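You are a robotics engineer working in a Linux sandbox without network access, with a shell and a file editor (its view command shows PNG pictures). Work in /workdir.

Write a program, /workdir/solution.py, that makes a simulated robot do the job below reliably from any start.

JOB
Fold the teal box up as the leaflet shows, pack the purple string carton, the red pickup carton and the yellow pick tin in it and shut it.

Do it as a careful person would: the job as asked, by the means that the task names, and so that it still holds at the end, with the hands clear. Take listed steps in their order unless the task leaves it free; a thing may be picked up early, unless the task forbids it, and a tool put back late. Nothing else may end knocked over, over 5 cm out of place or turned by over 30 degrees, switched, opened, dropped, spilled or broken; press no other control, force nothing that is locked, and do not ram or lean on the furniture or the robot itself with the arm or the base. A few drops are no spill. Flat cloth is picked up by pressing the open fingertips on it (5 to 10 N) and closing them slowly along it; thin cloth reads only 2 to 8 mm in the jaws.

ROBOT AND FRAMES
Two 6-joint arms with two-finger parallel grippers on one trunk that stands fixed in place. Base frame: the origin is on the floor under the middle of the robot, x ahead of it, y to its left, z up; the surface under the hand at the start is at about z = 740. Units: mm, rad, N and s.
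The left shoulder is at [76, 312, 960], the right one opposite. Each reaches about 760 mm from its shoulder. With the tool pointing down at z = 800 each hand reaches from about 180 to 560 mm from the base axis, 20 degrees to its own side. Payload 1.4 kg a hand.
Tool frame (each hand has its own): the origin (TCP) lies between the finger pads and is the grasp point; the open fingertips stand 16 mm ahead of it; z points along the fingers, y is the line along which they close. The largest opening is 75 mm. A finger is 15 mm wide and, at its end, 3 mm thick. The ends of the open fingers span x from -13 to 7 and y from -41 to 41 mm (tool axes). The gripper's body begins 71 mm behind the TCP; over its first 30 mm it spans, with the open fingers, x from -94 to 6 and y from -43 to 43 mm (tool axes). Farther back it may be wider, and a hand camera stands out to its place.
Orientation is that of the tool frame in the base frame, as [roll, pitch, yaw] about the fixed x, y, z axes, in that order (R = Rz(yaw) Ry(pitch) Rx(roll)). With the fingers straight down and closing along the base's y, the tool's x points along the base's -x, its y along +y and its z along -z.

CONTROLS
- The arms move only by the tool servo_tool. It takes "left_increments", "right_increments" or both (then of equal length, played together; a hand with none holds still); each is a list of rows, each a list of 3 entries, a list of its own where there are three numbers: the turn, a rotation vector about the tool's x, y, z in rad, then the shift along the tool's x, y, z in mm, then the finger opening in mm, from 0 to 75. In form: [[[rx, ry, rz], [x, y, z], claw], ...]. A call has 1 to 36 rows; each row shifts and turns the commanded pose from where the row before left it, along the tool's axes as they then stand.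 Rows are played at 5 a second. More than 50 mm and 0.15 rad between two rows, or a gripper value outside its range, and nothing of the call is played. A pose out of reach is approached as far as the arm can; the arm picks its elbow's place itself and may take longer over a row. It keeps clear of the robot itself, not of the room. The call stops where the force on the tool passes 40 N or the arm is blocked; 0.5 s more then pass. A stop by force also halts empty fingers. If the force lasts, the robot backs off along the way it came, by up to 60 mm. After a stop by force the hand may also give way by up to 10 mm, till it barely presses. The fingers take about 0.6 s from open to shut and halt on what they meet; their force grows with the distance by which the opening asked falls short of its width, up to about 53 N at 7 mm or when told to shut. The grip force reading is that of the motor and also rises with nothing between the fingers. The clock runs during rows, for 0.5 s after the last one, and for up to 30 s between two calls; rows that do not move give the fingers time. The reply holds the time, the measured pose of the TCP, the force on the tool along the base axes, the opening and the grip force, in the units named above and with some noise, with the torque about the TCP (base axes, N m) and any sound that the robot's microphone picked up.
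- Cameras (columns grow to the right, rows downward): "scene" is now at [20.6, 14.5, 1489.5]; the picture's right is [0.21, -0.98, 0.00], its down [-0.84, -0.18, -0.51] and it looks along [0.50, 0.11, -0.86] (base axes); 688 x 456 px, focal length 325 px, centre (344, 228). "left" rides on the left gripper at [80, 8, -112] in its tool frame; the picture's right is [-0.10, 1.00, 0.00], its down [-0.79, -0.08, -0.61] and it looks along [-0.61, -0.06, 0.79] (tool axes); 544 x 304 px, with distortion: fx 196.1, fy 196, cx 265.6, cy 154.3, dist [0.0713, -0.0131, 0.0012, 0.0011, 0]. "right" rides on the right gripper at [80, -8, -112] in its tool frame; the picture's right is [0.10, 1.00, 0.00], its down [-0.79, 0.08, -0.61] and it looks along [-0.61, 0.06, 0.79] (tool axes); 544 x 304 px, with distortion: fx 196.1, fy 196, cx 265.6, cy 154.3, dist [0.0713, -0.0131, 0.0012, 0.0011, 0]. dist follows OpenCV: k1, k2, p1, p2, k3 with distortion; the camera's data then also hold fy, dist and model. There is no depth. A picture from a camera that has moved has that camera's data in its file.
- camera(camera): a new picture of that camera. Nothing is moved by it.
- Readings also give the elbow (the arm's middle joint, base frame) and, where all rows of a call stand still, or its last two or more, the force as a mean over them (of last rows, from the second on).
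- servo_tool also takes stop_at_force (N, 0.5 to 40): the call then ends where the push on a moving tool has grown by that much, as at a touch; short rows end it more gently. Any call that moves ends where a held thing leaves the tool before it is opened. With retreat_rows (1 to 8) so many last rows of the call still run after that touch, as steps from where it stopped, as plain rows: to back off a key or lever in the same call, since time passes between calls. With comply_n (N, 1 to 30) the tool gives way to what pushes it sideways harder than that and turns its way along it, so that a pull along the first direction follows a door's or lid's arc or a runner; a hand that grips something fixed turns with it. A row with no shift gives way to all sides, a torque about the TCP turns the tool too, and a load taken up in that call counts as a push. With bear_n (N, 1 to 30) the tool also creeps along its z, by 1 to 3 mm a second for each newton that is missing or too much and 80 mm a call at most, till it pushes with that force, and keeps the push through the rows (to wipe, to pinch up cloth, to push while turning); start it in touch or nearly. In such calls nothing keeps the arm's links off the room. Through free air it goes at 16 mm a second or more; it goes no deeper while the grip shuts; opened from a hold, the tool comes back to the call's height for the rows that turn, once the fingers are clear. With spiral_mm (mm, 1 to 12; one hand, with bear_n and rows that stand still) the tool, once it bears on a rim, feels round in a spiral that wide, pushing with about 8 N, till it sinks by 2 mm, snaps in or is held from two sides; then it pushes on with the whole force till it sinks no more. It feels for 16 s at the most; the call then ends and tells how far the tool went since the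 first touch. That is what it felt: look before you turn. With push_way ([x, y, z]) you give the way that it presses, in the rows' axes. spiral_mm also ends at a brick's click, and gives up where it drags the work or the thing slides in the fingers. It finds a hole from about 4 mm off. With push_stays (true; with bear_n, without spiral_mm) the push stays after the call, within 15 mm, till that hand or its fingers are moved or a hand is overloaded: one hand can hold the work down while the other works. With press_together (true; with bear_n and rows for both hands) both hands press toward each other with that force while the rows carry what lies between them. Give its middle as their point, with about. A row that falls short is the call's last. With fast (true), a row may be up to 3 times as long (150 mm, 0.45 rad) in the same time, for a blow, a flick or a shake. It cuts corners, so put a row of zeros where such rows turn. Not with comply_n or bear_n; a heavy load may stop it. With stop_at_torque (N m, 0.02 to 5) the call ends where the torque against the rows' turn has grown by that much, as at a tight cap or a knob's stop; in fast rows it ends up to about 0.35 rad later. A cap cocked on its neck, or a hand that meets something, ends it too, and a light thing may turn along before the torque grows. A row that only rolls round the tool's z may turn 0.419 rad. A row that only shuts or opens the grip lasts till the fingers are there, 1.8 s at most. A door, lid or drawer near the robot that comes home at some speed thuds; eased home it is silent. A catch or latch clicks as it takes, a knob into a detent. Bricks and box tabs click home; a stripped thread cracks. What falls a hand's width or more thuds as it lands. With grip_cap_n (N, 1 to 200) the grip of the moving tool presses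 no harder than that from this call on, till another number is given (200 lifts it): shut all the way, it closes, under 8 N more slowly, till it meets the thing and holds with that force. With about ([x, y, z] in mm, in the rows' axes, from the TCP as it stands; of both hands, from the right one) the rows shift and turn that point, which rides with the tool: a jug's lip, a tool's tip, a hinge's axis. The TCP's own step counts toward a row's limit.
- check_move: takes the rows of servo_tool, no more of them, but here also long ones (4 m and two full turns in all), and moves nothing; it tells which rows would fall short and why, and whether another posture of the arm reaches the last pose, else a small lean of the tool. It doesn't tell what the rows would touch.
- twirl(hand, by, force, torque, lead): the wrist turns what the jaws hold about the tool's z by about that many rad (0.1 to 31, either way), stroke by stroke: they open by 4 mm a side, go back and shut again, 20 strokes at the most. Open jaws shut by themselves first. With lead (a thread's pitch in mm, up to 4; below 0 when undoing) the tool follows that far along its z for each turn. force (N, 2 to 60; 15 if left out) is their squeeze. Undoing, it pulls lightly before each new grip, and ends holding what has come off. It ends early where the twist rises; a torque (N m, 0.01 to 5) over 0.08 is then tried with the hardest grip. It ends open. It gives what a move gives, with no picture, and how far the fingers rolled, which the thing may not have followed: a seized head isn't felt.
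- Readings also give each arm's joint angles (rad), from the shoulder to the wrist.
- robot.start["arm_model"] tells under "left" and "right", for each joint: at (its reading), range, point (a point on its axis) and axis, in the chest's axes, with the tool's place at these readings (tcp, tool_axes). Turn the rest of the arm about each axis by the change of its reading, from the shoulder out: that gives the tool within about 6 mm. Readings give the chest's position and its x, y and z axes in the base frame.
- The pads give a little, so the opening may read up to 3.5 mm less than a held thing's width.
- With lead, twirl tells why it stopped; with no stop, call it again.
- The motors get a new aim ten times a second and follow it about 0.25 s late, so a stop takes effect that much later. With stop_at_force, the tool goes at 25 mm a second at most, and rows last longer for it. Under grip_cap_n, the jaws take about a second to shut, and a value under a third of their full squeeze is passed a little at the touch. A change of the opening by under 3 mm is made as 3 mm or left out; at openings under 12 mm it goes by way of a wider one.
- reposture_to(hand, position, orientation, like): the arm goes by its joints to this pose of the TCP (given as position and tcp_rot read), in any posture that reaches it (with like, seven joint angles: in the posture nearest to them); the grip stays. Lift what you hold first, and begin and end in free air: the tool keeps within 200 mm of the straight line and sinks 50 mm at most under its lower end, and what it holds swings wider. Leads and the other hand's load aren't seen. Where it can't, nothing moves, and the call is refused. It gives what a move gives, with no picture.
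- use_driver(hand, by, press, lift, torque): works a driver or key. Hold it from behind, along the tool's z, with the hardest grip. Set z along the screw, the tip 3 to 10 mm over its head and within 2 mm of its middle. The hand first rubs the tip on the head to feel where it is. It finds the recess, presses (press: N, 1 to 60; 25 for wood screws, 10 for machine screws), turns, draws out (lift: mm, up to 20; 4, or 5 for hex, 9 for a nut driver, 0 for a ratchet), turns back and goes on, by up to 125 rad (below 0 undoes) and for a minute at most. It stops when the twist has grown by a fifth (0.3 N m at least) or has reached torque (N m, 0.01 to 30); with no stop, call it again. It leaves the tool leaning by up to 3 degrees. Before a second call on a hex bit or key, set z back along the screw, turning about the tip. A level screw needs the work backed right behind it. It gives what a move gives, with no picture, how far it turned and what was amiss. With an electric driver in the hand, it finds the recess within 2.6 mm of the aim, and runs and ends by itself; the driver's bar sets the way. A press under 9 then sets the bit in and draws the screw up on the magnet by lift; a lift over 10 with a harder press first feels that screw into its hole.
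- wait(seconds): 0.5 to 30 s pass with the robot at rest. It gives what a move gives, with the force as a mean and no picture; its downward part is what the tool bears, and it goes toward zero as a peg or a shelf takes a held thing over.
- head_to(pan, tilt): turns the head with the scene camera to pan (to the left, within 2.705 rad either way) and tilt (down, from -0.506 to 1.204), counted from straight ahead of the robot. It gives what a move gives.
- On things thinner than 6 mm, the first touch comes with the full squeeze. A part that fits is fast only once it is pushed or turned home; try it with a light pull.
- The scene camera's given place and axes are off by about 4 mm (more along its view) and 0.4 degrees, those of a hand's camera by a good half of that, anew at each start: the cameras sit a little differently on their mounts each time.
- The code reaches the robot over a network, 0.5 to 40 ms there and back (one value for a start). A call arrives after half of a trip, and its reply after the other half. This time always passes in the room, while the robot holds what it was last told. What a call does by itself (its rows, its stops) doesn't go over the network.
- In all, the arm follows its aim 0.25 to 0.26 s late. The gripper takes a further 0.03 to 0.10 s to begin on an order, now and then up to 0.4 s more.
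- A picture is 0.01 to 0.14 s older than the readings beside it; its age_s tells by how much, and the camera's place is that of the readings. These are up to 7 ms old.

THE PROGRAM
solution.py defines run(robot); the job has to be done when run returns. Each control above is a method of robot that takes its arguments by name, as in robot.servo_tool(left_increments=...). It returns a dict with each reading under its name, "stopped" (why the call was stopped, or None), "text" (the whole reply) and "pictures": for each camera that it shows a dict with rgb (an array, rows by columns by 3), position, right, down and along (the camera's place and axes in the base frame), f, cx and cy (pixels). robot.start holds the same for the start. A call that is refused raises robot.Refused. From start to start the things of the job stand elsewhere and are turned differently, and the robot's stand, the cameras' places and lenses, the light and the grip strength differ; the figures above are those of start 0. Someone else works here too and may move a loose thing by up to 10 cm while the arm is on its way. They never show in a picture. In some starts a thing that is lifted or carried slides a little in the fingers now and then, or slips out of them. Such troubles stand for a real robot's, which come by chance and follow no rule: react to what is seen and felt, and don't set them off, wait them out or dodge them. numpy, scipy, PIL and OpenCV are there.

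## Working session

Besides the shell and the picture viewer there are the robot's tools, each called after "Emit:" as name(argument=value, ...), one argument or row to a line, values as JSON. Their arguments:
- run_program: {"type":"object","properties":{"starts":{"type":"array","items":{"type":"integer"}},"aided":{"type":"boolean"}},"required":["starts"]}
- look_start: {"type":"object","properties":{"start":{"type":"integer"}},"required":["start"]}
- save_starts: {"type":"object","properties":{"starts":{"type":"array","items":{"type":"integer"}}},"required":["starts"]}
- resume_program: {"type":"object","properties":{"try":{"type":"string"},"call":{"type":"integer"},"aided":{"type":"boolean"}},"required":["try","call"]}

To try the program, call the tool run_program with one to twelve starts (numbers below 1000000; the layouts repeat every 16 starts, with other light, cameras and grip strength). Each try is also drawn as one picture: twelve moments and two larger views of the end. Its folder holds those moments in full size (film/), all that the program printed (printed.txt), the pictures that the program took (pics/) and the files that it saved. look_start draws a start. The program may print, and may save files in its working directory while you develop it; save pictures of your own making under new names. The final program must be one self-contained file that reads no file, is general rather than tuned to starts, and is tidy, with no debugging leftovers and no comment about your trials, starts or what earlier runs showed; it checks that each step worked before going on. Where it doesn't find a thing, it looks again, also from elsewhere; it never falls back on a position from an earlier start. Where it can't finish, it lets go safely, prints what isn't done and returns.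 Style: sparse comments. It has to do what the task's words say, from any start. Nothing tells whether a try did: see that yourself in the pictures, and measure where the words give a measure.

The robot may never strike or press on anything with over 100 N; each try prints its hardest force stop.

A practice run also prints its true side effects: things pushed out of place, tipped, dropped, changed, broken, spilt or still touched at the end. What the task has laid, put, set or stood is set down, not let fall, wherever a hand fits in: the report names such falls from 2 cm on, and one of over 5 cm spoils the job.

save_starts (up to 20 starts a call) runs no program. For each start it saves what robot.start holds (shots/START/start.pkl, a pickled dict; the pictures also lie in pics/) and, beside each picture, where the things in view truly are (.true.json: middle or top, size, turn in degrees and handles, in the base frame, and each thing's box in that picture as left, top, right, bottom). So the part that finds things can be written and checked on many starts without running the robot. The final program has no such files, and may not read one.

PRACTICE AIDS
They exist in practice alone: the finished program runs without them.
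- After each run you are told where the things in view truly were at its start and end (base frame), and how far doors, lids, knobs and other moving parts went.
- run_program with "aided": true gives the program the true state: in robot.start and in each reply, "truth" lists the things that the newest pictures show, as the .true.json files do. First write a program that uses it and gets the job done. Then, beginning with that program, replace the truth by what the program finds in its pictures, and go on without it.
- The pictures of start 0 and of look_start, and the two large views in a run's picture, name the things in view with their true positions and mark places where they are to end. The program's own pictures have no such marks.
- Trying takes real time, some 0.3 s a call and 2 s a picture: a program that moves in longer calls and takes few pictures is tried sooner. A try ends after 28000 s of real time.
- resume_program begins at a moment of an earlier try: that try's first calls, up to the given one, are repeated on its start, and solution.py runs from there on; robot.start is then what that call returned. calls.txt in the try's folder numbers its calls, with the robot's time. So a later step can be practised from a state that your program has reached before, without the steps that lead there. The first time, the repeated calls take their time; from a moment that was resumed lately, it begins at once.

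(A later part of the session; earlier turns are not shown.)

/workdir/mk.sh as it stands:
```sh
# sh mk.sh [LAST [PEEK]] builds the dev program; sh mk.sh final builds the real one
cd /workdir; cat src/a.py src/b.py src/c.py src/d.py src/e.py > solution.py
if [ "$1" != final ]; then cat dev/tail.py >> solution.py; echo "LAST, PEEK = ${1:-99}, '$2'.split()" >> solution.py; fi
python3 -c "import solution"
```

Emit:
run_program(
  starts=[80,81,82,83,84,85,86,87,88,89,90,91],
  aided=false,
)

```text
start 80: the program ran to its end; ended at 876 s after 343 calls; force stops 0; side effects: none; picture: runs/086_start80/film.png
truly, at the start (base frame, mm): teal box middle [500.0, -110.0, 741.0], turned 166.0 degrees; purple string carton middle [521.0, 194.0, 750.0], turned 102.0 degrees; teal box inside top [500.0, -112.0, 743.0], turned 166.0 degrees; red pickup carton middle [395.0, 247.0, 753.0], turned 86.0 degrees; yellow pick tin middle [615.0, 166.0, 749.0], turned 29.0 degrees; teal box right side middle [376.0, -79.0, 741.0], turned to 0.0 degrees (shut 90.0, open 0.0); teal box right back ear middle [348.0, -193.0, 741.0], turned to 0.0 degrees (shut 90.0, open 0.0); teal box right front ear middle [405.0, 35.0, 741.0], turned to -0.0 degrees (shut 90.0, open 0.0); teal box back wall middle [472.0, -225.0, 741.0], turned to -0.0 degrees (shut 90.0, open 0.0); teal box right lid wing middle [329.0, -310.0, 741.0], turned to 0.0 degrees (shut 90.0, open 0.0); teal box front wall middle [529.0, 4.0, 741.0], turned to -0.0 degrees (shut 90.0, open 0.0); teal box wall top middle [536.0, 33.0, 741.0], turned to -0.0 degrees (shut 90.0, open 0.0); teal box lid middle [444.0, -335.0, 741.0], turned to 0.0 degrees (shut 90.0, open 0.0); teal box inner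 wall middle [543.0, 62.0, 741.0], turned to -0.0 degrees (shut 90.0, open 0.0); teal box left side middle [625.0, -141.0, 741.0], turned to 0.0 degrees (shut 90.0, open 0.0); teal box left back ear middle [596.0, -255.0, 741.0], turned to 0.0 degrees (shut 90.0, open 0.0)
truly, at the end (base frame, mm): yellow pick tin middle [377.0, -103.0, 752.0], turned -3.0 degrees; caddy middle [500.0, 440.0, 756.0], turned -90.0 degrees
truly, parts that move: teal box right side turns from 90 (shut) to 0 (open) degrees: 0 at the start, -3.7 to 146.6 on the way, 89.6 at the end; teal box right back ear turns from 90 (shut) to 0 (open) degrees: 0 at the start, -27.9 to 149.8 on the way, 89.5 at the end; teal box right front ear turns from 90 (shut) to 0 (open) degrees: -0 at the start, -27.9 to 148.5 on the way, 89.6 at the end; teal box back wall turns from 90 (shut) to 0 (open) degrees: -0 at the start, -1.9 to 90.5 on the way, 87.5 at the end; teal box right lid wing turns from 90 (shut) to 0 (open) degrees: 0 at the start, 0 to 153 on the way, 90.7 at the end; teal box front wall turns from 90 (shut) to 0 (open) degrees: -0 at the start, -1.1 to 90.5 on the way, 89.5 at the end; teal box wall top turns from 90 (shut) to 0 (open) degrees: -0 at the start, -0 to 98.3 on the way, 88.3 at the end; teal box lid turns from 90 (shut) to 0 (open) degrees: 0 at the start, -1.3 to 91.6 on the way, 91.6 at the end
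The box is folded, packed and shut.

start 81: the program ran to its end; ended at 854 s after 322 calls; force stops 0; side effects: none; picture: runs/086_start81/film.png
truly, at the start (base frame, mm): teal box middle [424.0, -125.0, 741.0], turned -177.0 degrees; purple string carton middle [483.0, 184.0, 750.0], turned -95.0 degrees; teal box inside top [424.0, -127.0, 743.0], turned -177.0 degrees; red pickup carton middle [396.0, 186.0, 753.0], turned -102.0 degrees; yellow pick tin middle [656.0, 148.0, 749.0], turned -2.0 degrees; teal box right side middle [296.0, -132.0, 741.0], turned to -0.0 degrees (shut 90.0, open 0.0); teal box right front ear middle [290.0, -14.0, 741.0], turned to -0.0 degrees (shut 90.0, open 0.0); teal box right back ear middle [302.0, -249.0, 741.0], turned to 0.0 degrees (shut 90.0, open 0.0); teal box front wall middle [418.0, -7.0, 741.0], turned to -0.0 degrees (shut 90.0, open 0.0); teal box back wall middle [430.0, -243.0, 741.0], turned to -0.0 degrees (shut 90.0, open 0.0); teal box wall top middle [416.0, 23.0, 741.0], turned to -0.0 degrees (shut 90.0, open 0.0); teal box inner wall middle [415.0, 52.0, 741.0], turned to -0.0 degrees (shut 90.0, open 0.0); teal box left side middle [552.0, -118.0, 741.0], turned to 0.0 degrees (shut 90.0, open 0.0); teal box right lid wing middle [318.0, -366.0, 741.0], turned to 0.0 degrees (shut 90.0, open 0.0); teal box lid middle [436.0, -356.0, 741.0], turned to 0.0 degrees (shut 90.0, open 0.0); teal box left front ear middle [546.0, -1.0, 741.0], turned to -0.0 degrees (shut 90.0, open 0.0)
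truly, at the end (base frame, mm): yellow pick tin middle [370.0, -110.0, 752.0], turned -5.0 degrees; caddy middle [500.0, 440.0, 756.0], turned -90.0 degrees
truly, parts that move: teal box right side turns from 90 (shut) to 0 (open) degrees: -0 at the start, -4.2 to 146.9 on the way, 89.3 at the end; teal box right front ear turns from 90 (shut) to 0 (open) degrees: -0 at the start, -27.9 to 149.6 on the way, 89.6 at the end; teal box right back ear turns from 90 (shut) to 0 (open) degrees: 0 at the start, -27.9 to 149.3 on the way, 89.6 at the end; teal box front wall turns from 90 (shut) to 0 (open) degrees: -0 at the start, -0.5 to 90.5 on the way, 89.5 at the end; teal box back wall turns from 90 (shut) to 0 (open) degrees: -0 at the start, -2.6 to 90.5 on the way, 90 at the end; teal box wall top turns from 90 (shut) to 0 (open) degrees: -0 at the start, -0 to 98 on the way, 85 at the end; teal box inner wall turns from 90 (shut) to 0 (open) degrees: -0 at the start, -0 to 109.8 on the way, 94.2 at the end; teal box left side turns from 90 (shut) to 0 (open) degrees: 0 at the start, 0 to 150.4 on the way, 89.9 at the end
Setback while trying to pack the red pickup carton: the red pickup carton is not where it was.
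The box is folded, packed and shut.

start 82: the program ran to its end; ended at 937 s after 361 calls; force stops 0; side effects: none; picture: runs/086_start82/film.png
truly, at the start (base frame, mm): teal box middle [418.0, -189.0, 741.0], turned 163.0 degrees; purple string carton middle [600.0, 76.0, 750.0], turned 0.0 degrees; teal box inside top [418.0, -191.0, 743.0], turned 163.0 degrees; red pickup carton middle [455.0, 86.0, 753.0], turned 3.0 degrees; yellow pick tin middle [401.0, 172.0, 749.0], turned -155.0 degrees; teal box right side middle [296.0, -151.0, 741.0], turned to 0.0 degrees (shut 90.0, open 0.0); teal box right back ear middle [261.0, -263.0, 741.0], turned to 0.0 degrees (shut 90.0, open 0.0); teal box back wall middle [383.0, -302.0, 741.0], turned to -0.0 degrees (shut 90.0, open 0.0); teal box right front ear middle [331.0, -39.0, 741.0], turned to -0.0 degrees (shut 90.0, open 0.0); teal box front wall middle [453.0, -76.0, 741.0], turned to -0.0 degrees (shut 90.0, open 0.0); teal box wall top middle [462.0, -48.0, 741.0], turned to -0.0 degrees (shut 90.0, open 0.0); teal box left side middle [541.0, -227.0, 741.0], turned to 0.0 degrees (shut 90.0, open 0.0); teal box right lid wing middle [236.0, -378.0, 741.0], turned to 0.0 degrees (shut 90.0, open 0.0); teal box lid middle [349.0, -410.0, 741.0], turned to 0.0 degrees (shut 90.0, open 0.0); teal box left back ear middle [506.0, -340.0, 741.0], turned to 0.0 degrees (shut 90.0, open 0.0); teal box inner wall middle [471.0, -20.0, 741.0], turned to -0.0 degrees (shut 90.0, open 0.0)
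truly, at the end (base frame, mm): yellow pick tin middle [381.0, -89.0, 752.0], turned 175.0 degrees; caddy middle [450.0, 340.0, 756.0], turned -90.0 degrees
truly, parts that move: teal box right side turns from 90 (shut) to 0 (open) degrees: 0 at the start, -4 to 146.8 on the way, 89.4 at the end; teal box right back ear turns from 90 (shut) to 0 (open) degrees: 0 at the start, -25.9 to 149.4 on the way, 89.6 at the end; teal box back wall turns from 90 (shut) to 0 (open) degrees: -0 at the start, -1.9 to 90.5 on the way, 90 at the end; teal box right front ear turns from 90 (shut) to 0 (open) degrees: -0 at the start, -25.6 to 149.1 on the way, 89.6 at the end; teal box front wall turns from 90 (shut) to 0 (open) degrees: -0 at the start, -0.3 to 90.6 on the way, 89.5 at the end; teal box wall top turns from 90 (shut) to 0 (open) degrees: -0 at the start, -0 to 97.4 on the way, 86.5 at the end; teal box left side turns from 90 (shut) to 0 (open) degrees: 0 at the start, 0 to 150.1 on the way, 89.4 at the end; teal box right lid wing turns from 90 (shut) to 0 (open) degrees: 0 at the start, 0 to 151.7 on the way, 90 at the end
Setback while trying to lay the blank out: a pose was out of reach.
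The box is folded, packed and shut.

start 83: the program ran to its end; ended at 899 s after 344 calls; force stops 0; side effects: none; picture: runs/086_start83/film.png
truly, at the start (base frame, mm): teal box middle [361.0, -186.0, 741.0], turned 174.0 degrees; purple string carton middle [429.0, 146.0, 750.0], turned 104.0 degrees; teal box inside top [361.0, -188.0, 743.0], turned 174.0 degrees; red pickup carton middle [255.0, 42.0, 753.0], turned 66.0 degrees; yellow pick tin middle [274.0, 173.0, 749.0], turned 62.0 degrees; teal box back wall middle [349.0, -304.0, 741.0], turned to -0.0 degrees (shut 90.0, open 0.0); teal box right side middle [234.0, -173.0, 741.0], turned to 0.0 degrees (shut 90.0, open 0.0); teal box right back ear middle [222.0, -290.0, 741.0], turned to 0.0 degrees (shut 90.0, open 0.0); teal box front wall middle [373.0, -68.0, 741.0], turned to -0.0 degrees (shut 90.0, open 0.0); teal box inner wall middle [380.0, -9.0, 741.0], turned to -0.0 degrees (shut 90.0, open 0.0); teal box left side middle [489.0, -199.0, 741.0], turned to 0.0 degrees (shut 90.0, open 0.0); teal box wall top middle [377.0, -39.0, 741.0], turned to -0.0 degrees (shut 90.0, open 0.0); teal box left back ear middle [476.0, -316.0, 741.0], turned to 0.0 degrees (shut 90.0, open 0.0); teal box right front ear middle [246.0, -56.0, 741.0], turned to -0.0 degrees (shut 90.0, open 0.0); teal box lid middle [337.0, -416.0, 741.0], turned to 0.0 degrees (shut 90.0, open 0.0); teal box left front ear middle [501.0, -82.0, 741.0], turned to -0.0 degrees (shut 90.0, open 0.0)
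truly, at the end (base frame, mm): purple string carton middle [413.0, -177.0, 753.0], turned 176.0 degrees; yellow pick tin middle [367.0, -100.0, 752.0], turned 177.0 degrees; caddy middle [400.0, 340.0, 756.0], turned -90.0 degrees; teal box right back ear middle [342.0, -211.0, 768.0], turned to 89.4 degrees (shut 90.0, open 0.0); teal box back wall middle [414.0, -220.0, 768.0], turned to 87.4 degrees (shut 90.0, open 0.0); teal box left back ear middle [486.0, -220.0, 768.0], turned to 89.4 degrees (shut 90.0, open 0.0)
truly, parts that move: teal box back wall turns from 90 (shut) to 0 (open) degrees: -0 at the start, -1.6 to 90.5 on the way, 87.4 at the end; teal box right side turns from 90 (shut) to 0 (open) degrees: 0 at the start, -4.5 to 147.2 on the way, 89.3 at the end; teal box right back ear turns from 90 (shut) to 0 (open) degrees: 0 at the start, -27.1 to 148.9 on the way, 89.4 at the end; teal box front wall turns from 90 (shut) to 0 (open) degrees: -0 at the start, -1.3 to 90.6 on the way, 89.5 at the end; teal box inner wall turns from 90 (shut) to 0 (open) degrees: -0 at the start, -0 to 109.1 on the way, 93.7 at the end; teal box left side turns from 90 (shut) to 0 (open) degrees: 0 at the start, 0 to 150 on the way, 89.3 at the end; teal box wall top turns from 90 (shut) to 0 (open) degrees: -0 at the start, -0 to 98.1 on the way, 85.5 at the end; teal box left back ear turns from 90 (shut) to 0 (open) degrees: 0 at the start, -36.5 to 149.3 on the way, 89.4 at the end
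The box is folded, packed and shut.

start 84: the program ran to its end; ended at 935 s after 358 calls; force stops 0; side effects: none; picture: runs/086_start84/film.png
truly, at the start (base frame, mm): teal box middle [490.0, -215.0, 741.0], turned 159.0 degrees; purple string carton middle [501.0, 70.0, 750.0], turned 39.0 degrees; teal box inside top [490.0, -217.0, 743.0], turned 159.0 degrees; red pickup carton middle [354.0, 7.0, 753.0], turned -75.0 degrees; yellow pick tin middle [645.0, 39.0, 749.0], turned 64.0 degrees; teal box right front ear middle [413.0, -59.0, 741.0], turned to -0.0 degrees (shut 90.0, open 0.0); teal box right side middle [371.0, -169.0, 741.0], turned to 0.0 degrees (shut 90.0, open 0.0); teal box right back ear middle [328.0, -278.0, 741.0], turned to 0.0 degrees (shut 90.0, open 0.0); caddy middle [500.0, 290.0, 756.0], turned -90.0 degrees; teal box inner wall middle [555.0, -50.0, 741.0], turned to -0.0 degrees (shut 90.0, open 0.0); teal box wall top middle [544.0, -77.0, 741.0], turned to -0.0 degrees (shut 90.0, open 0.0); teal box back wall middle [447.0, -325.0, 741.0], turned to -0.0 degrees (shut 90.0, open 0.0); teal box front wall middle [533.0, -105.0, 741.0], turned to -0.0 degrees (shut 90.0, open 0.0); teal box right lid wing middle [295.0, -391.0, 741.0], turned to 0.0 degrees (shut 90.0, open 0.0); teal box lid middle [406.0, -431.0, 741.0], turned to 0.0 degrees (shut 90.0, open 0.0); teal box left side middle [610.0, -262.0, 741.0], turned to 0.0 degrees (shut 90.0, open 0.0)
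truly, at the end (base frame, mm): yellow pick tin middle [383.0, -87.0, 752.0], turned 87.0 degrees; teal box back wall middle [424.0, -206.0, 768.0], turned to 87.5 degrees (shut 90.0, open 0.0); caddy middle [500.0, 290.0, 756.0], turned -90.0 degrees
truly, parts that move: teal box right front ear turns from 90 (shut) to 0 (open) degrees: -0 at the start, -25.8 to 148.6 on the way, 89.6 at the end; teal box right side turns from 90 (shut) to 0 (open) degrees: 0 at the start, -4 to 146.9 on the way, 89.4 at the end; teal box right back ear turns from 90 (shut) to 0 (open) degrees: 0 at the start, -26.2 to 149.2 on the way, 89.4 at the end; teal box inner wall turns from 90 (shut) to 0 (open) degrees: -0 at the start, -0 to 108.9 on the way, 94.3 at the end; teal box wall top turns from 90 (shut) to 0 (open) degrees: -0 at the start, -0 to 97.9 on the way, 84.9 at the end; teal box back wall turns from 90 (shut) to 0 (open) degrees: -0 at the start, -2.1 to 90.5 on the way, 87.5 at the end; teal box front wall turns from 90 (shut) to 0 (open) degrees: -0 at the start, -1.1 to 90.7 on the way, 89.5 at the end; teal box right lid wing turns from 90 (shut) to 0 (open) degrees: 0 at the start, 0 to 151.7 on the way, 90 at the end
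The box is folded, packed and shut.

start 85: the program ran to its end; ended at 940 s after 355 calls; force stops 0; side effects: none; picture: runs/086_start85/film.png
truly, at the start (base frame, mm): teal box middle [392.0, -227.0, 741.0], turned -180.0 degrees; purple string carton middle [423.0, 123.0, 750.0], turned -4.0 degrees; teal box inside top [392.0, -229.0, 743.0], turned -180.0 degrees; red pickup carton middle [362.0, 28.0, 753.0], turned 9.0 degrees; yellow pick tin middle [598.0, 86.0, 749.0], turned -66.0 degrees; teal box right front ear middle [264.0, -110.0, 741.0], turned to -0.0 degrees (shut 90.0, open 0.0); teal box right side middle [264.0, -227.0, 741.0], turned to 0.0 degrees (shut 90.0, open 0.0); teal box front wall middle [392.0, -109.0, 741.0], turned to -0.0 degrees (shut 90.0, open 0.0); teal box wall top middle [392.0, -79.0, 741.0], turned to -0.0 degrees (shut 90.0, open 0.0); teal box inner wall middle [392.0, -49.0, 741.0], turned to -0.0 degrees (shut 90.0, open 0.0); teal box right back ear middle [264.0, -345.0, 741.0], turned to 0.0 degrees (shut 90.0, open 0.0); caddy middle [450.0, 290.0, 756.0], turned -90.0 degrees; teal box back wall middle [392.0, -345.0, 741.0], turned to -0.0 degrees (shut 90.0, open 0.0); teal box left front ear middle [520.0, -109.0, 741.0], turned to -0.0 degrees (shut 90.0, open 0.0); teal box left side middle [520.0, -227.0, 741.0], turned to 0.0 degrees (shut 90.0, open 0.0); teal box left back ear middle [520.0, -344.0, 741.0], turned to 0.0 degrees (shut 90.0, open 0.0)
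truly, at the end (base frame, mm): teal box middle [425.0, -110.0, 741.0], turned 177.0 degrees; purple string carton middle [420.0, -162.0, 753.0], turned -3.0 degrees; teal box inside top [425.0, -112.0, 743.0], turned 177.0 degrees; red pickup carton middle [466.0, -83.0, 756.0], turned -3.0 degrees; yellow pick tin middle [369.0, -83.0, 752.0], turned -3.0 degrees; teal box right back ear middle [348.0, -194.0, 768.0], turned to 89.4 degrees (shut 90.0, open 0.0); caddy middle [450.0, 290.0, 756.0], turned -90.0 degrees; teal box back wall middle [420.0, -202.0, 768.0], turned to 87.5 degrees (shut 90.0, open 0.0)
truly, parts that move: teal box right front ear turns from 90 (shut) to 0 (open) degrees: -0 at the start, -30.5 to 148.7 on the way, 89.6 at the end; teal box right side turns from 90 (shut) to 0 (open) degrees: 0 at the start, -3.9 to 147.4 on the way, 89.4 at the end; teal box front wall turns from 90 (shut) to 0 (open) degrees: -0 at the start, -2 to 90.6 on the way, 89.5 at the end; teal box wall top turns from 90 (shut) to 0 (open) degrees: -0 at the start, -0 to 97.9 on the way, 83.5 at the end; teal box inner wall turns from 90 (shut) to 0 (open) degrees: -0 at the start, -0 to 111.7 on the way, 95.7 at the end; teal box right back ear turns from 90 (shut) to 0 (open) degrees: 0 at the start, -30.5 to 148.8 on the way, 89.4 at the end; teal box back wall turns from 90 (shut) to 0 (open) degrees: -0 at the start, -2.8 to 90.5 on the way, 87.5 at the end; teal box left front ear turns from 90 (shut) to 0 (open) degrees: -0 at the start, -35.9 to 149.8 on the way, 89.6 at the end
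The box is folded, packed and shut.

start 86: the program ran to its end; ended at 921 s after 350 calls; force stops 0; side effects: none; picture: runs/086_start86/film.png
truly, at the start (base frame, mm): teal box middle [343.0, -217.0, 741.0], turned -172.0 degrees; purple string carton middle [590.0, 100.0, 750.0], turned -137.0 degrees; teal box inside top [343.0, -219.0, 743.0], turned -172.0 degrees; red pickup carton middle [430.0, 142.0, 753.0], turned 91.0 degrees; yellow pick tin middle [475.0, 29.0, 749.0], turned 32.0 degrees; teal box front wall middle [327.0, -100.0, 741.0], turned to -0.0 degrees (shut 90.0, open 0.0); teal box wall top middle [323.0, -70.0, 741.0], turned to -0.0 degrees (shut 90.0, open 0.0); teal box left side middle [470.0, -200.0, 741.0], turned to 0.0 degrees (shut 90.0, open 0.0); teal box left front ear middle [454.0, -84.0, 741.0], turned to -0.0 degrees (shut 90.0, open 0.0); teal box inner wall middle [319.0, -41.0, 741.0], turned to -0.0 degrees (shut 90.0, open 0.0); caddy middle [400.0, 340.0, 756.0], turned -90.0 degrees; teal box right side middle [216.0, -234.0, 741.0], turned to 0.0 degrees (shut 90.0, open 0.0); teal box back wall middle [358.0, -335.0, 741.0], turned to -0.0 degrees (shut 90.0, open 0.0); teal box right front ear middle [200.0, -118.0, 741.0], turned to -0.0 degrees (shut 90.0, open 0.0); teal box left back ear middle [485.0, -317.0, 741.0], turned to 0.0 degrees (shut 90.0, open 0.0); teal box right back ear middle [231.0, -351.0, 741.0], turned to 0.0 degrees (shut 90.0, open 0.0)
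truly, at the end (base frame, mm): teal box middle [414.0, -128.0, 741.0], turned 176.0 degrees; red pickup carton middle [451.0, -104.0, 756.0], turned 176.0 degrees; yellow pick tin middle [373.0, -102.0, 752.0], turned -4.0 degrees; caddy middle [400.0, 340.0, 756.0], turned -90.0 degrees
truly, parts that move: teal box front wall turns from 90 (shut) to 0 (open) degrees: -0 at the start, -0.6 to 90.6 on the way, 89.5 at the end; teal box wall top turns from 90 (shut) to 0 (open) degrees: -0 at the start, -0 to 97.6 on the way, 88.3 at the end; teal box left side turns from 90 (shut) to 0 (open) degrees: 0 at the start, 0 to 150.2 on the way, 89.3 at the end; teal box left front ear turns from 90 (shut) to 0 (open) degrees: -0 at the start, -37.1 to 149.6 on the way, 89.6 at the end; teal box inner wall turns from 90 (shut) to 0 (open) degrees: -0 at the start, -0 to 99.8 on the way, 91 at the end; teal box right side turns from 90 (shut) to 0 (open) degrees: 0 at the start, -5.9 to 147.9 on the way, 89.3 at the end; teal box back wall turns from 90 (shut) to 0 (open) degrees: -0 at the start, -1.8 to 90.5 on the way, 90.3 at the end; teal box right front ear turns from 90 (shut) to 0 (open) degrees: -0 at the start, -27.8 to 149 on the way, 89.6 at the end
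The box is folded, packed and shut.

start 87: the program ran to its end; ended at 899 s after 345 calls; force stops 1, the hardest at 40 N; side effects: none; picture: runs/086_start87/film.png
truly, at the start (base frame, mm): teal box middle [412.0, -72.0, 741.0], turned 179.0 degrees; purple string carton middle [459.0, 192.0, 750.0], turned 60.0 degrees; teal box inside top [412.0, -74.0, 743.0], turned 179.0 degrees; red pickup carton middle [355.0, 230.0, 753.0], turned 75.0 degrees; yellow pick tin middle [587.0, 153.0, 749.0], turned -84.0 degrees; teal box right side middle [283.0, -71.0, 741.0], turned to 0.0 degrees (shut 90.0, open 0.0); teal box right front ear middle [285.0, 47.0, 741.0], turned to -0.0 degrees (shut 90.0, open 0.0); teal box inner wall middle [413.0, 106.0, 741.0], turned to -0.0 degrees (shut 90.0, open 0.0); teal box wall top middle [413.0, 76.0, 741.0], turned to -0.0 degrees (shut 90.0, open 0.0); teal box right back ear middle [283.0, -188.0, 741.0], turned to 0.0 degrees (shut 90.0, open 0.0); teal box front wall middle [413.0, 46.0, 741.0], turned to -0.0 degrees (shut 90.0, open 0.0); teal box back wall middle [411.0, -190.0, 741.0], turned to -0.0 degrees (shut 90.0, open 0.0); teal box left front ear middle [541.0, 44.0, 741.0], turned to -0.0 degrees (shut 90.0, open 0.0); teal box right lid wing middle [292.0, -306.0, 741.0], turned to 0.0 degrees (shut 90.0, open 0.0); teal box left side middle [540.0, -73.0, 741.0], turned to 0.0 degrees (shut 90.0, open 0.0); caddy middle [450.0, 440.0, 756.0], turned -90.0 degrees
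truly, at the end (base frame, mm): yellow pick tin middle [370.0, -105.0, 752.0], turned -3.0 degrees; caddy middle [450.0, 440.0, 756.0], turned -90.0 degrees; teal box right back ear middle [344.0, -213.0, 768.0], turned to 89.5 degrees (shut 90.0, open 0.0); teal box back wall middle [416.0, -222.0, 768.0], turned to 87.7 degrees (shut 90.0, open 0.0); teal box left back ear middle [488.0, -222.0, 768.0], turned to 89.5 degrees (shut 90.0, open 0.0)
truly, parts that move: teal box right side turns from 90 (shut) to 0 (open) degrees: 0 at the start, -5.8 to 148.1 on the way, 89.6 at the end; teal box right front ear turns from 90 (shut) to 0 (open) degrees: -0 at the start, -27.9 to 149.1 on the way, 89.6 at the end; teal box inner wall turns from 90 (shut) to 0 (open) degrees: -0 at the start, -0 to 108.8 on the way, 90.8 at the end; teal box wall top turns from 90 (shut) to 0 (open) degrees: -0 at the start, -0 to 98 on the way, 88.4 at the end; teal box right back ear turns from 90 (shut) to 0 (open) degrees: 0 at the start, -28.3 to 149.5 on the way, 89.5 at the end; teal box front wall turns from 90 (shut) to 0 (open) degrees: -0 at the start, -2 to 90.6 on the way, 89.5 at the end; teal box back wall turns from 90 (shut) to 0 (open) degrees: -0 at the start, -1.9 to 90.5 on the way, 87.7 at the end; teal box left front ear turns from 90 (shut) to 0 (open) degrees: -0 at the start, -42.7 to 149.2 on the way, 89.6 at the end
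Setback while trying to lay the blank out: stopped in row 2 (right hand): the force on the tool passed its limit at 40 N (the readings are from after the stop); the commanded pose is now the measured one.
The box is folded, packed and shut.

start 88: the program ran to its end; ended at 1004 s after 393 calls; force stops 0; side effects: none; picture: runs/086_start88/film.png
truly, at the start (base frame, mm): teal box middle [491.0, -193.0, 741.0], turned -165.0 degrees; purple string carton middle [517.0, 121.0, 750.0], turned -96.0 degrees; teal box inside top [492.0, -195.0, 743.0], turned -165.0 degrees; red pickup carton middle [403.0, 125.0, 753.0], turned -91.0 degrees; yellow pick tin middle [664.0, 6.0, 749.0], turned 178.0 degrees; teal box right front ear middle [337.0, -114.0, 741.0], turned to -0.0 degrees (shut 90.0, open 0.0); teal box right side middle [368.0, -227.0, 741.0], turned to 0.0 degrees (shut 90.0, open 0.0); teal box inner wall middle [444.0, -22.0, 741.0], turned to -0.0 degrees (shut 90.0, open 0.0); teal box wall top middle [452.0, -50.0, 741.0], turned to -0.0 degrees (shut 90.0, open 0.0); teal box front wall middle [460.0, -79.0, 741.0], turned to -0.0 degrees (shut 90.0, open 0.0); teal box right back ear middle [399.0, -341.0, 741.0], turned to 0.0 degrees (shut 90.0, open 0.0); teal box back wall middle [523.0, -307.0, 741.0], turned to -0.0 degrees (shut 90.0, open 0.0); teal box left front ear middle [583.0, -46.0, 741.0], turned to -0.0 degrees (shut 90.0, open 0.0); teal box left side middle [615.0, -159.0, 741.0], turned to 0.0 degrees (shut 90.0, open 0.0); caddy middle [550.0, 340.0, 756.0], turned -90.0 degrees; teal box right lid wing middle [440.0, -451.0, 741.0], turned to 0.0 degrees (shut 90.0, open 0.0)
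truly, at the end (base frame, mm): teal box middle [434.0, -117.0, 741.0], turned 176.0 degrees; purple string carton middle [425.0, -169.0, 753.0], turned -4.0 degrees; red pickup carton middle [471.0, -94.0, 756.0], turned -4.0 degrees; yellow pick tin middle [385.0, -89.0, 752.0], turned 176.0 degrees; teal box right back ear middle [356.0, -201.0, 768.0], turned to 89.5 degrees (shut 90.0, open 0.0); teal box back wall middle [428.0, -210.0, 768.0], turned to 87.6 degrees (shut 90.0, open 0.0); caddy middle [550.0, 340.0, 756.0], turned -90.0 degrees
truly, parts that move: teal box right front ear turns from 90 (shut) to 0 (open) degrees: -0 at the start, -27.8 to 148.8 on the way, 89.6 at the end; teal box right side turns from 90 (shut) to 0 (open) degrees: 0 at the start, -4.2 to 148.1 on the way, 90 at the end; teal box inner wall turns from 90 (shut) to 0 (open) degrees: -0 at the start, -0.2 to 112.6 on the way, 91 at the end; teal box wall top turns from 90 (shut) to 0 (open) degrees: -0 at the start, -0 to 98.1 on the way, 88.2 at the end; teal box front wall turns from 90 (shut) to 0 (open) degrees: -0 at the start, -1.6 to 90.6 on the way, 89.5 at the end; teal box right back ear turns from 90 (shut) to 0 (open) degrees: 0 at the start, -27.9 to 149.7 on the way, 89.5 at the end; teal box back wall turns from 90 (shut) to 0 (open) degrees: -0 at the start, -2 to 90.5 on the way, 87.6 at the end; teal box left front ear turns from 90 (shut) to 0 (open) degrees: -0 at the start, -34.1 to 149.9 on the way, 89.6 at the end
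Setback while trying to pack the yellow pick tin: stopped in row 5 (left hand): the held thing left the tool; the commanded pose is now the measured one.
Setback while trying to pack the yellow pick tin: the yellow pick tin does not lie well inside.
The box is folded, packed and shut.

start 89: the program ran to its end; ended at 876 s after 340 calls; force stops 0; side effects: none; picture: runs/086_start89/film.png
truly, at the start (base frame, mm): teal box middle [497.0, -84.0, 741.0], turned 176.0 degrees; purple string carton middle [506.0, 246.0, 750.0], turned -82.0 degrees; teal box inside top [497.0, -86.0, 743.0], turned 176.0 degrees; red pickup carton middle [345.0, 164.0, 753.0], turned -68.0 degrees; yellow pick tin middle [597.0, 203.0, 749.0], turned 107.0 degrees; teal box right side middle [369.0, -76.0, 741.0], turned to 0.0 degrees (shut 90.0, open 0.0); teal box right back ear middle [362.0, -194.0, 741.0], turned to 0.0 degrees (shut 90.0, open 0.0); teal box right front ear middle [377.0, 41.0, 741.0], turned to -0.0 degrees (shut 90.0, open 0.0); teal box back wall middle [490.0, -203.0, 741.0], turned to -0.0 degrees (shut 90.0, open 0.0); teal box right lid wing middle [365.0, -311.0, 741.0], turned to 0.0 degrees (shut 90.0, open 0.0); teal box front wall middle [505.0, 34.0, 741.0], turned to -0.0 degrees (shut 90.0, open 0.0); teal box wall top middle [507.0, 63.0, 741.0], turned to -0.0 degrees (shut 90.0, open 0.0); caddy middle [500.0, 440.0, 756.0], turned -90.0 degrees; teal box inner wall middle [508.0, 93.0, 741.0], turned to -0.0 degrees (shut 90.0, open 0.0); teal box lid middle [483.0, -315.0, 741.0], turned to 0.0 degrees (shut 90.0, open 0.0); teal box left side middle [625.0, -92.0, 741.0], turned to 0.0 degrees (shut 90.0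, open 0.0)
truly, at the end (base frame, mm): purple string carton middle [413.0, -163.0, 753.0], turned -4.0 degrees; yellow pick tin middle [372.0, -88.0, 752.0], turned 177.0 degrees; caddy middle [500.0, 440.0, 756.0], turned -90.0 degrees; teal box right back ear middle [346.0, -196.0, 768.0], turned to 89.5 degrees (shut 90.0, open 0.0); teal box back wall middle [417.0, -205.0, 768.0], turned to 87.6 degrees (shut 90.0, open 0.0)
truly, parts that move: teal box right side turns from 90 (shut) to 0 (open) degrees: 0 at the start, -4.5 to 147.9 on the way, 90 at the end; teal box right back ear turns from 90 (shut) to 0 (open) degrees: 0 at the start, -27.8 to 149.3 on the way, 89.5 at the end; teal box right front ear turns from 90 (shut) to 0 (open) degrees: -0 at the start, -27.8 to 148.8 on the way, 89.6 at the end; teal box back wall turns from 90 (shut) to 0 (open) degrees: -0 at the start, -1.9 to 90.5 on the way, 87.6 at the end; teal box right lid wing turns from 90 (shut) to 0 (open) degrees: 0 at the start, 0 to 153.1 on the way, 90.8 at the end; teal box front wall turns from 90 (shut) to 0 (open) degrees: -0 at the start, -2.1 to 90.6 on the way, 89.5 at the end; teal box wall top turns from 90 (shut) to 0 (open) degrees: -0 at the start, -0 to 98.3 on the way, 87.7 at the end; teal box inner wall turns from 90 (shut) to 0 (open) degrees: -0 at the start, -0 to 111.6 on the way, 91.5 at the end
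The box is folded, packed and shut.

start 90: the program ran to its end; ended at 881 s after 346 calls; force stops 0; side effects: none; picture: runs/086_start90/film.png
truly, at the start (base frame, mm): teal box middle [467.0, -91.0, 741.0], turned 157.0 degrees; purple string carton middle [458.0, 285.0, 750.0], turned 90.0 degrees; teal box inside top [466.0, -92.0, 743.0], turned 157.0 degrees; red pickup carton middle [363.0, 221.0, 753.0], turned -100.0 degrees; yellow pick tin middle [609.0, 233.0, 749.0], turned 47.0 degrees; teal box right side middle [349.0, -40.0, 741.0], turned to 0.0 degrees (shut 90.0, open 0.0); teal box right back ear middle [303.0, -148.0, 741.0], turned to 0.0 degrees (shut 90.0, open 0.0); teal box back wall middle [420.0, -199.0, 741.0], turned to -0.0 degrees (shut 90.0, open 0.0); teal box right front ear middle [395.0, 68.0, 741.0], turned to -0.0 degrees (shut 90.0, open 0.0); teal box right lid wing middle [266.0, -260.0, 741.0], turned to 0.0 degrees (shut 90.0, open 0.0); teal box front wall middle [513.0, 18.0, 741.0], turned to -0.0 degrees (shut 90.0, open 0.0); teal box wall top middle [525.0, 46.0, 741.0], turned to -0.0 degrees (shut 90.0, open 0.0); teal box lid middle [376.0, -303.0, 741.0], turned to -0.0 degrees (shut 90.0, open 0.0); teal box inner wall middle [537.0, 73.0, 741.0], turned to -0.0 degrees (shut 90.0, open 0.0); teal box left side middle [585.0, -141.0, 741.0], turned to 0.0 degrees (shut 90.0, open 0.0); teal box left back ear middle [538.0, -249.0, 741.0], turned to 0.0 degrees (shut 90.0, open 0.0)
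truly, at the end (base frame, mm): yellow pick tin middle [381.0, -91.0, 752.0], turned -4.0 degrees; caddy middle [500.0, 490.0, 756.0], turned -90.0 degrees; teal box back wall middle [422.0, -211.0, 768.0], turned to 87.7 degrees (shut 90.0, open 0.0)
truly, parts that move: teal box right side turns from 90 (shut) to 0 (open) degrees: 0 at the start, -7.9 to 147.9 on the way, 90 at the end; teal box right back ear turns from 90 (shut) to 0 (open) degrees: 0 at the start, -32.6 to 149 on the way, 89.5 at the end; teal box back wall turns from 90 (shut) to 0 (open) degrees: -0 at the start, -1.9 to 90.5 on the way, 87.7 at the end; teal box right front ear turns from 90 (shut) to 0 (open) degrees: -0 at the start, -32.7 to 148.7 on the way, 89.6 at the end; teal box right lid wing turns from 90 (shut) to 0 (open) degrees: 0 at the start, -1.4 to 153 on the way, 90.5 at the end; teal box front wall turns from 90 (shut) to 0 (open) degrees: -0 at the start, -3.2 to 90.6 on the way, 89.5 at the end; teal box wall top turns from 90 (shut) to 0 (open) degrees: -0 at the start, -0 to 98.1 on the way, 89.2 at the end; teal box lid turns from 90 (shut) to 0 (open) degrees: -0 at the start, -1.2 to 94.2 on the way, 94.2 at the end
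The box is folded, packed and shut.

start 91: the program ran to its end; ended at 929 s after 349 calls; force stops 0; side effects: none; picture: runs/086_start91/film.png
truly, at the start (base frame, mm): teal box middle [463.0, -275.0, 741.0], turned 178.0 degrees; purple string carton middle [480.0, 65.0, 750.0], turned 57.0 degrees; teal box inside top [463.0, -277.0, 743.0], turned 178.0 degrees; red pickup carton middle [326.0, 52.0, 753.0], turned 90.0 degrees; yellow pick tin middle [589.0, -2.0, 749.0], turned 166.0 degrees; teal box right side middle [335.0, -270.0, 741.0], turned to 0.0 degrees (shut 90.0, open 0.0); teal box right front ear middle [340.0, -152.0, 741.0], turned to -0.0 degrees (shut 90.0, open 0.0); caddy middle [450.0, 290.0, 756.0], turned -90.0 degrees; teal box right back ear middle [330.0, -387.0, 741.0], turned to 0.0 degrees (shut 90.0, open 0.0); teal box front wall middle [468.0, -157.0, 741.0], turned to -0.0 degrees (shut 90.0, open 0.0); teal box wall top middle [469.0, -127.0, 741.0], turned to -0.0 degrees (shut 90.0, open 0.0); teal box inner wall middle [470.0, -98.0, 741.0], turned to -0.0 degrees (shut 90.0, open 0.0); teal box back wall middle [458.0, -393.0, 741.0], turned to -0.0 degrees (shut 90.0, open 0.0); teal box left side middle [591.0, -280.0, 741.0], turned to 0.0 degrees (shut 90.0, open 0.0); teal box right lid wing middle [335.0, -505.0, 741.0], turned to 0.0 degrees (shut 90.0, open 0.0); teal box left front ear middle [595.0, -163.0, 741.0], turned to -0.0 degrees (shut 90.0, open 0.0)
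truly, at the end (base frame, mm): red pickup carton middle [459.0, -98.0, 756.0], turned 176.0 degrees; yellow pick tin middle [376.0, -95.0, 752.0], turned 177.0 degrees; caddy middle [450.0, 290.0, 756.0], turned -90.0 degrees; teal box back wall middle [419.0, -212.0, 768.0], turned to 87.6 degrees (shut 90.0, open 0.0)
truly, parts that move: teal box right side turns from 90 (shut) to 0 (open) degrees: 0 at the start, -4.2 to 148.3 on the way, 90 at the end; teal box right front ear turns from 90 (shut) to 0 (open) degrees: -0 at the start, -28.4 to 149.6 on the way, 89.6 at the end; teal box right back ear turns from 90 (shut) to 0 (open) degrees: 0 at the start, -28.9 to 149.5 on the way, 89.5 at the end; teal box front wall turns from 90 (shut) to 0 (open) degrees: -0 at the start, -1.6 to 90.6 on the way, 89.5 at the end; teal box wall top turns from 90 (shut) to 0 (open) degrees: -0 at the start, -0 to 98.1 on the way, 90.3 at the end; teal box inner wall turns from 90 (shut) to 0 (open) degrees: -0 at the start, -0.7 to 108.7 on the way, 88.9 at the end; teal box back wall turns from 90 (shut) to 0 (open) degrees: -0 at the start, -2.7 to 90.5 on the way, 87.6 at the end; teal box left side turns from 90 (shut) to 0 (open) degrees: 0 at the start, 0 to 150.1 on the way, 90.2 at the end
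The box is folded, packed and shut.
```

```bash
cd /workdir; cat dev/ends.py; python3 dev/ends.py 086; python3 -c "
from PIL import Image; print(Image.open('/tmp/ends.png').size)"; ls runs/086_start80/film | head -20; ls runs/086_start80/pics | tail -6
```

```text
import sys, glob, json, cv2, numpy as np
runs=sorted(glob.glob('/workdir/runs/%s_*'%sys.argv[1])); tiles=[]
for d in runs:
    pics=sorted(glob.glob(d+'/pics/*_scene.png'))
    row=[]
    for f in (pics[-3],pics[-1]):
        im=cv2.imread(f); b,g,r=[c.astype(int) for c in cv2.split(im)]
        m=((np.minimum(g,b)-r)>25).astype(np.uint8); m[:130]=0; m[:,:200]=0
        n,lab,st,ce=cv2.connectedComponentsWithStats(cv2.morphologyEx(m,cv2.MORPH_CLOSE,np.ones((9,9)))); k=1+st[1:,4].argmax()
        x=int(st[k,0]-20); y=int(ce[k][1]-62)
        t=cv2.resize(im[y:y+124,x:x+124],None,fx=2,fy=2,interpolation=cv2.INTER_CUBIC); row.append(t)
    t=np.hstack(row); cv2.putText(t,d.split('start')[1],(4,20),0,0.7,(0,0,255),2); tiles.append(t)
while len(tiles)%3: tiles.append(tiles[0]*0)
cv2.imwrite('/tmp/ends.png',np.vstack([np.hstack(tiles[i:i+3]) for i in range(0,len(tiles),3)]))
(1488, 992)
00_0s.png
01_63s.png
02_164s.png
03_264s.png
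04_387s.png
05_467s.png
06_614s.png
07_693s.png
08_732s.png
09_791s.png
10_831s.png
11_876s.png
358_scene.json
358_scene.png
360_scene.json
360_scene.png
378_scene.json
378_scene.png
```

View /tmp/ends.png

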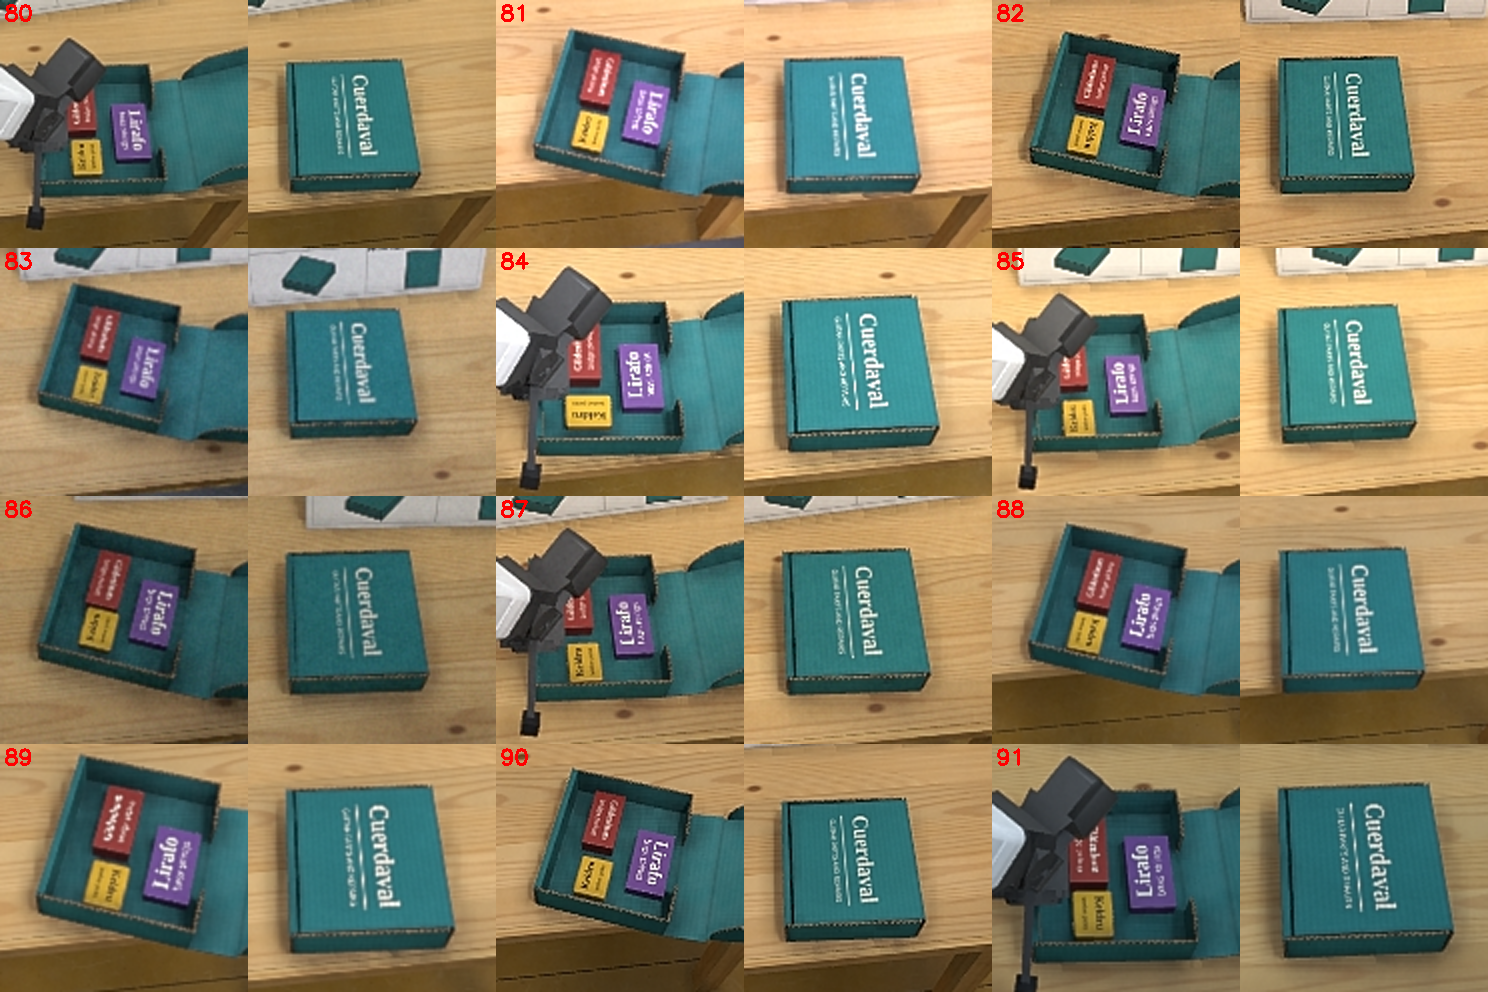

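View /workdir/runs/086_start88/film.png

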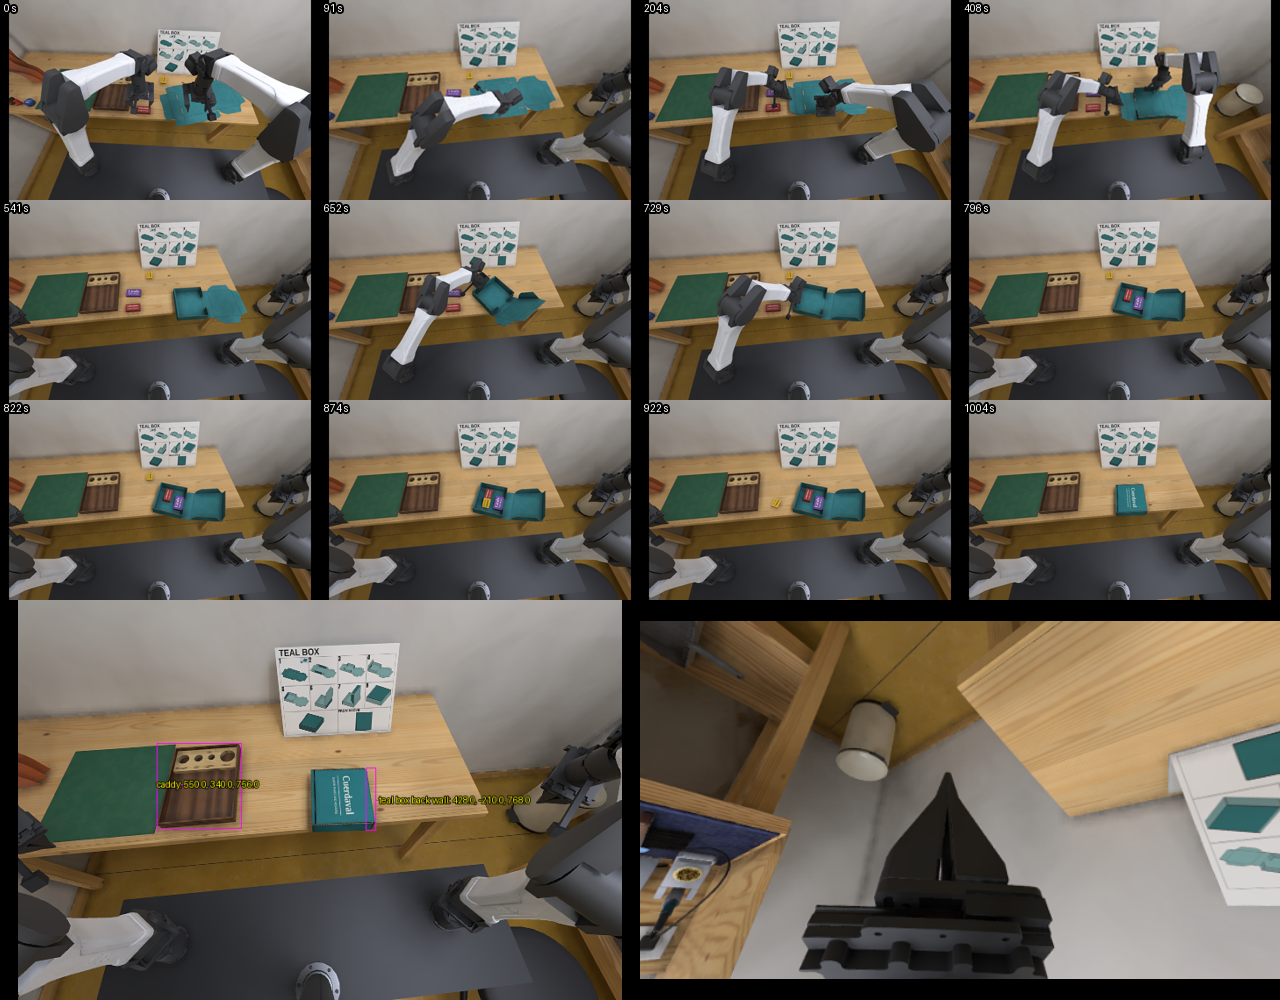

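```bash
cd /workdir; cp solution.py /tmp/solution_086.py; sed -n 1,60p runs/086_start87/calls.txt | awk '{printf "%s %s %s | ", $1,$2,$4} END {print ""}'; ls runs/086_start87/pics | grep png | head -30 | tr '\n' ' '; ls runs/086_start88/pics | grep png | tail -32 | tr '\n' ' '
```

```text
1 3.8 servo_tool | 2 8.7 servo_tool | 3 10.0 head_to | 4 10.0 camera | 5 15.0 servo_tool | 6 15.0 camera | 7 18.0 servo_tool | 8 18.0 camera | 9 25.1 servo_tool | 10 25.1 camera | 11 28.5 servo_tool | 12 28.5 camera | 13 33.2 servo_tool | 14 33.2 camera | 15 35.8 servo_tool | 16 35.8 camera | 17 39.9 servo_tool | 18 39.9 camera | 19 46.5 servo_tool | 20 47.8 servo_tool | 21 49.5 servo_tool | 22 52.4 servo_tool | 23 53.4 servo_tool | 24 54.3 servo_tool | 25 55.4 servo_tool | 26 60.5 servo_tool | 27 60.5 camera | 28 67.4 servo_tool | 29 68.7 servo_tool | 30 70.4 servo_tool | 31 72.3 servo_tool | 32 73.3 servo_tool | 33 74.4 servo_tool | 34 75.7 servo_tool | 35 80.7 servo_tool | 36 80.7 camera | 37 87.8 servo_tool | 38 89.1 servo_tool | 39 90.8 servo_tool | 40 92.8 servo_tool | 41 93.7 servo_tool | 42 94.6 servo_tool | 43 96.0 servo_tool | 44 100.9 servo_tool | 45 100.9 camera | 46 108.8 servo_tool | 47 108.8 camera | 48 115.5 servo_tool | 49 115.5 camera | 50 121.4 servo_tool | 51 121.4 camera | 52 126.7 servo_tool | 53 126.7 camera | 54 132.8 servo_tool | 55 132.8 camera | 56 139.6 servo_tool | 57 139.6 camera | 58 143.5 servo_tool | 59 143.5 camera | 60 148.2 servo_tool | 
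000_left.png 000_right.png 000_scene.png 005_scene.png 008_right.png 010_right.png 013_right.png 015_right.png 018_right.png 020_right.png 023_scene.png 035_scene.png 047_scene.png 059_scene.png 062_right.png 065_right.png 067_right.png 070_scene.png 072_left.png 075_left.png 077_left.png 080_left.png 082_left.png 085_left.png 087_left.png 089_left.png 093_scene.png 099_scene.png 101_scene.png 110_scene.png 301_right.png 304_scene.png 306_scene.png 310_scene.png 313_left.png 322_scene.png 323_scene.png 325_left.png 334_scene.png 335_scene.png 337_left.png 346_scene.png 347_scene.png 348_scene.png 349_scene.png 351_left.png 360_scene.png 362_scene.png 365_right.png 368_left.png 370_scene.png 371_scene.png 373_scene.png 376_right.png 379_left.png 389_scene.png 390_scene.png 391_scene.png 393_left.png 402_scene.png 407_scene.png 424_scene.png 
```

```bash
cd /workdir; sh mk.sh 6 "lay_out"; tail -1 solution.py
```

```text
LAST, PEEK = 6, 'lay_out'.split()
```

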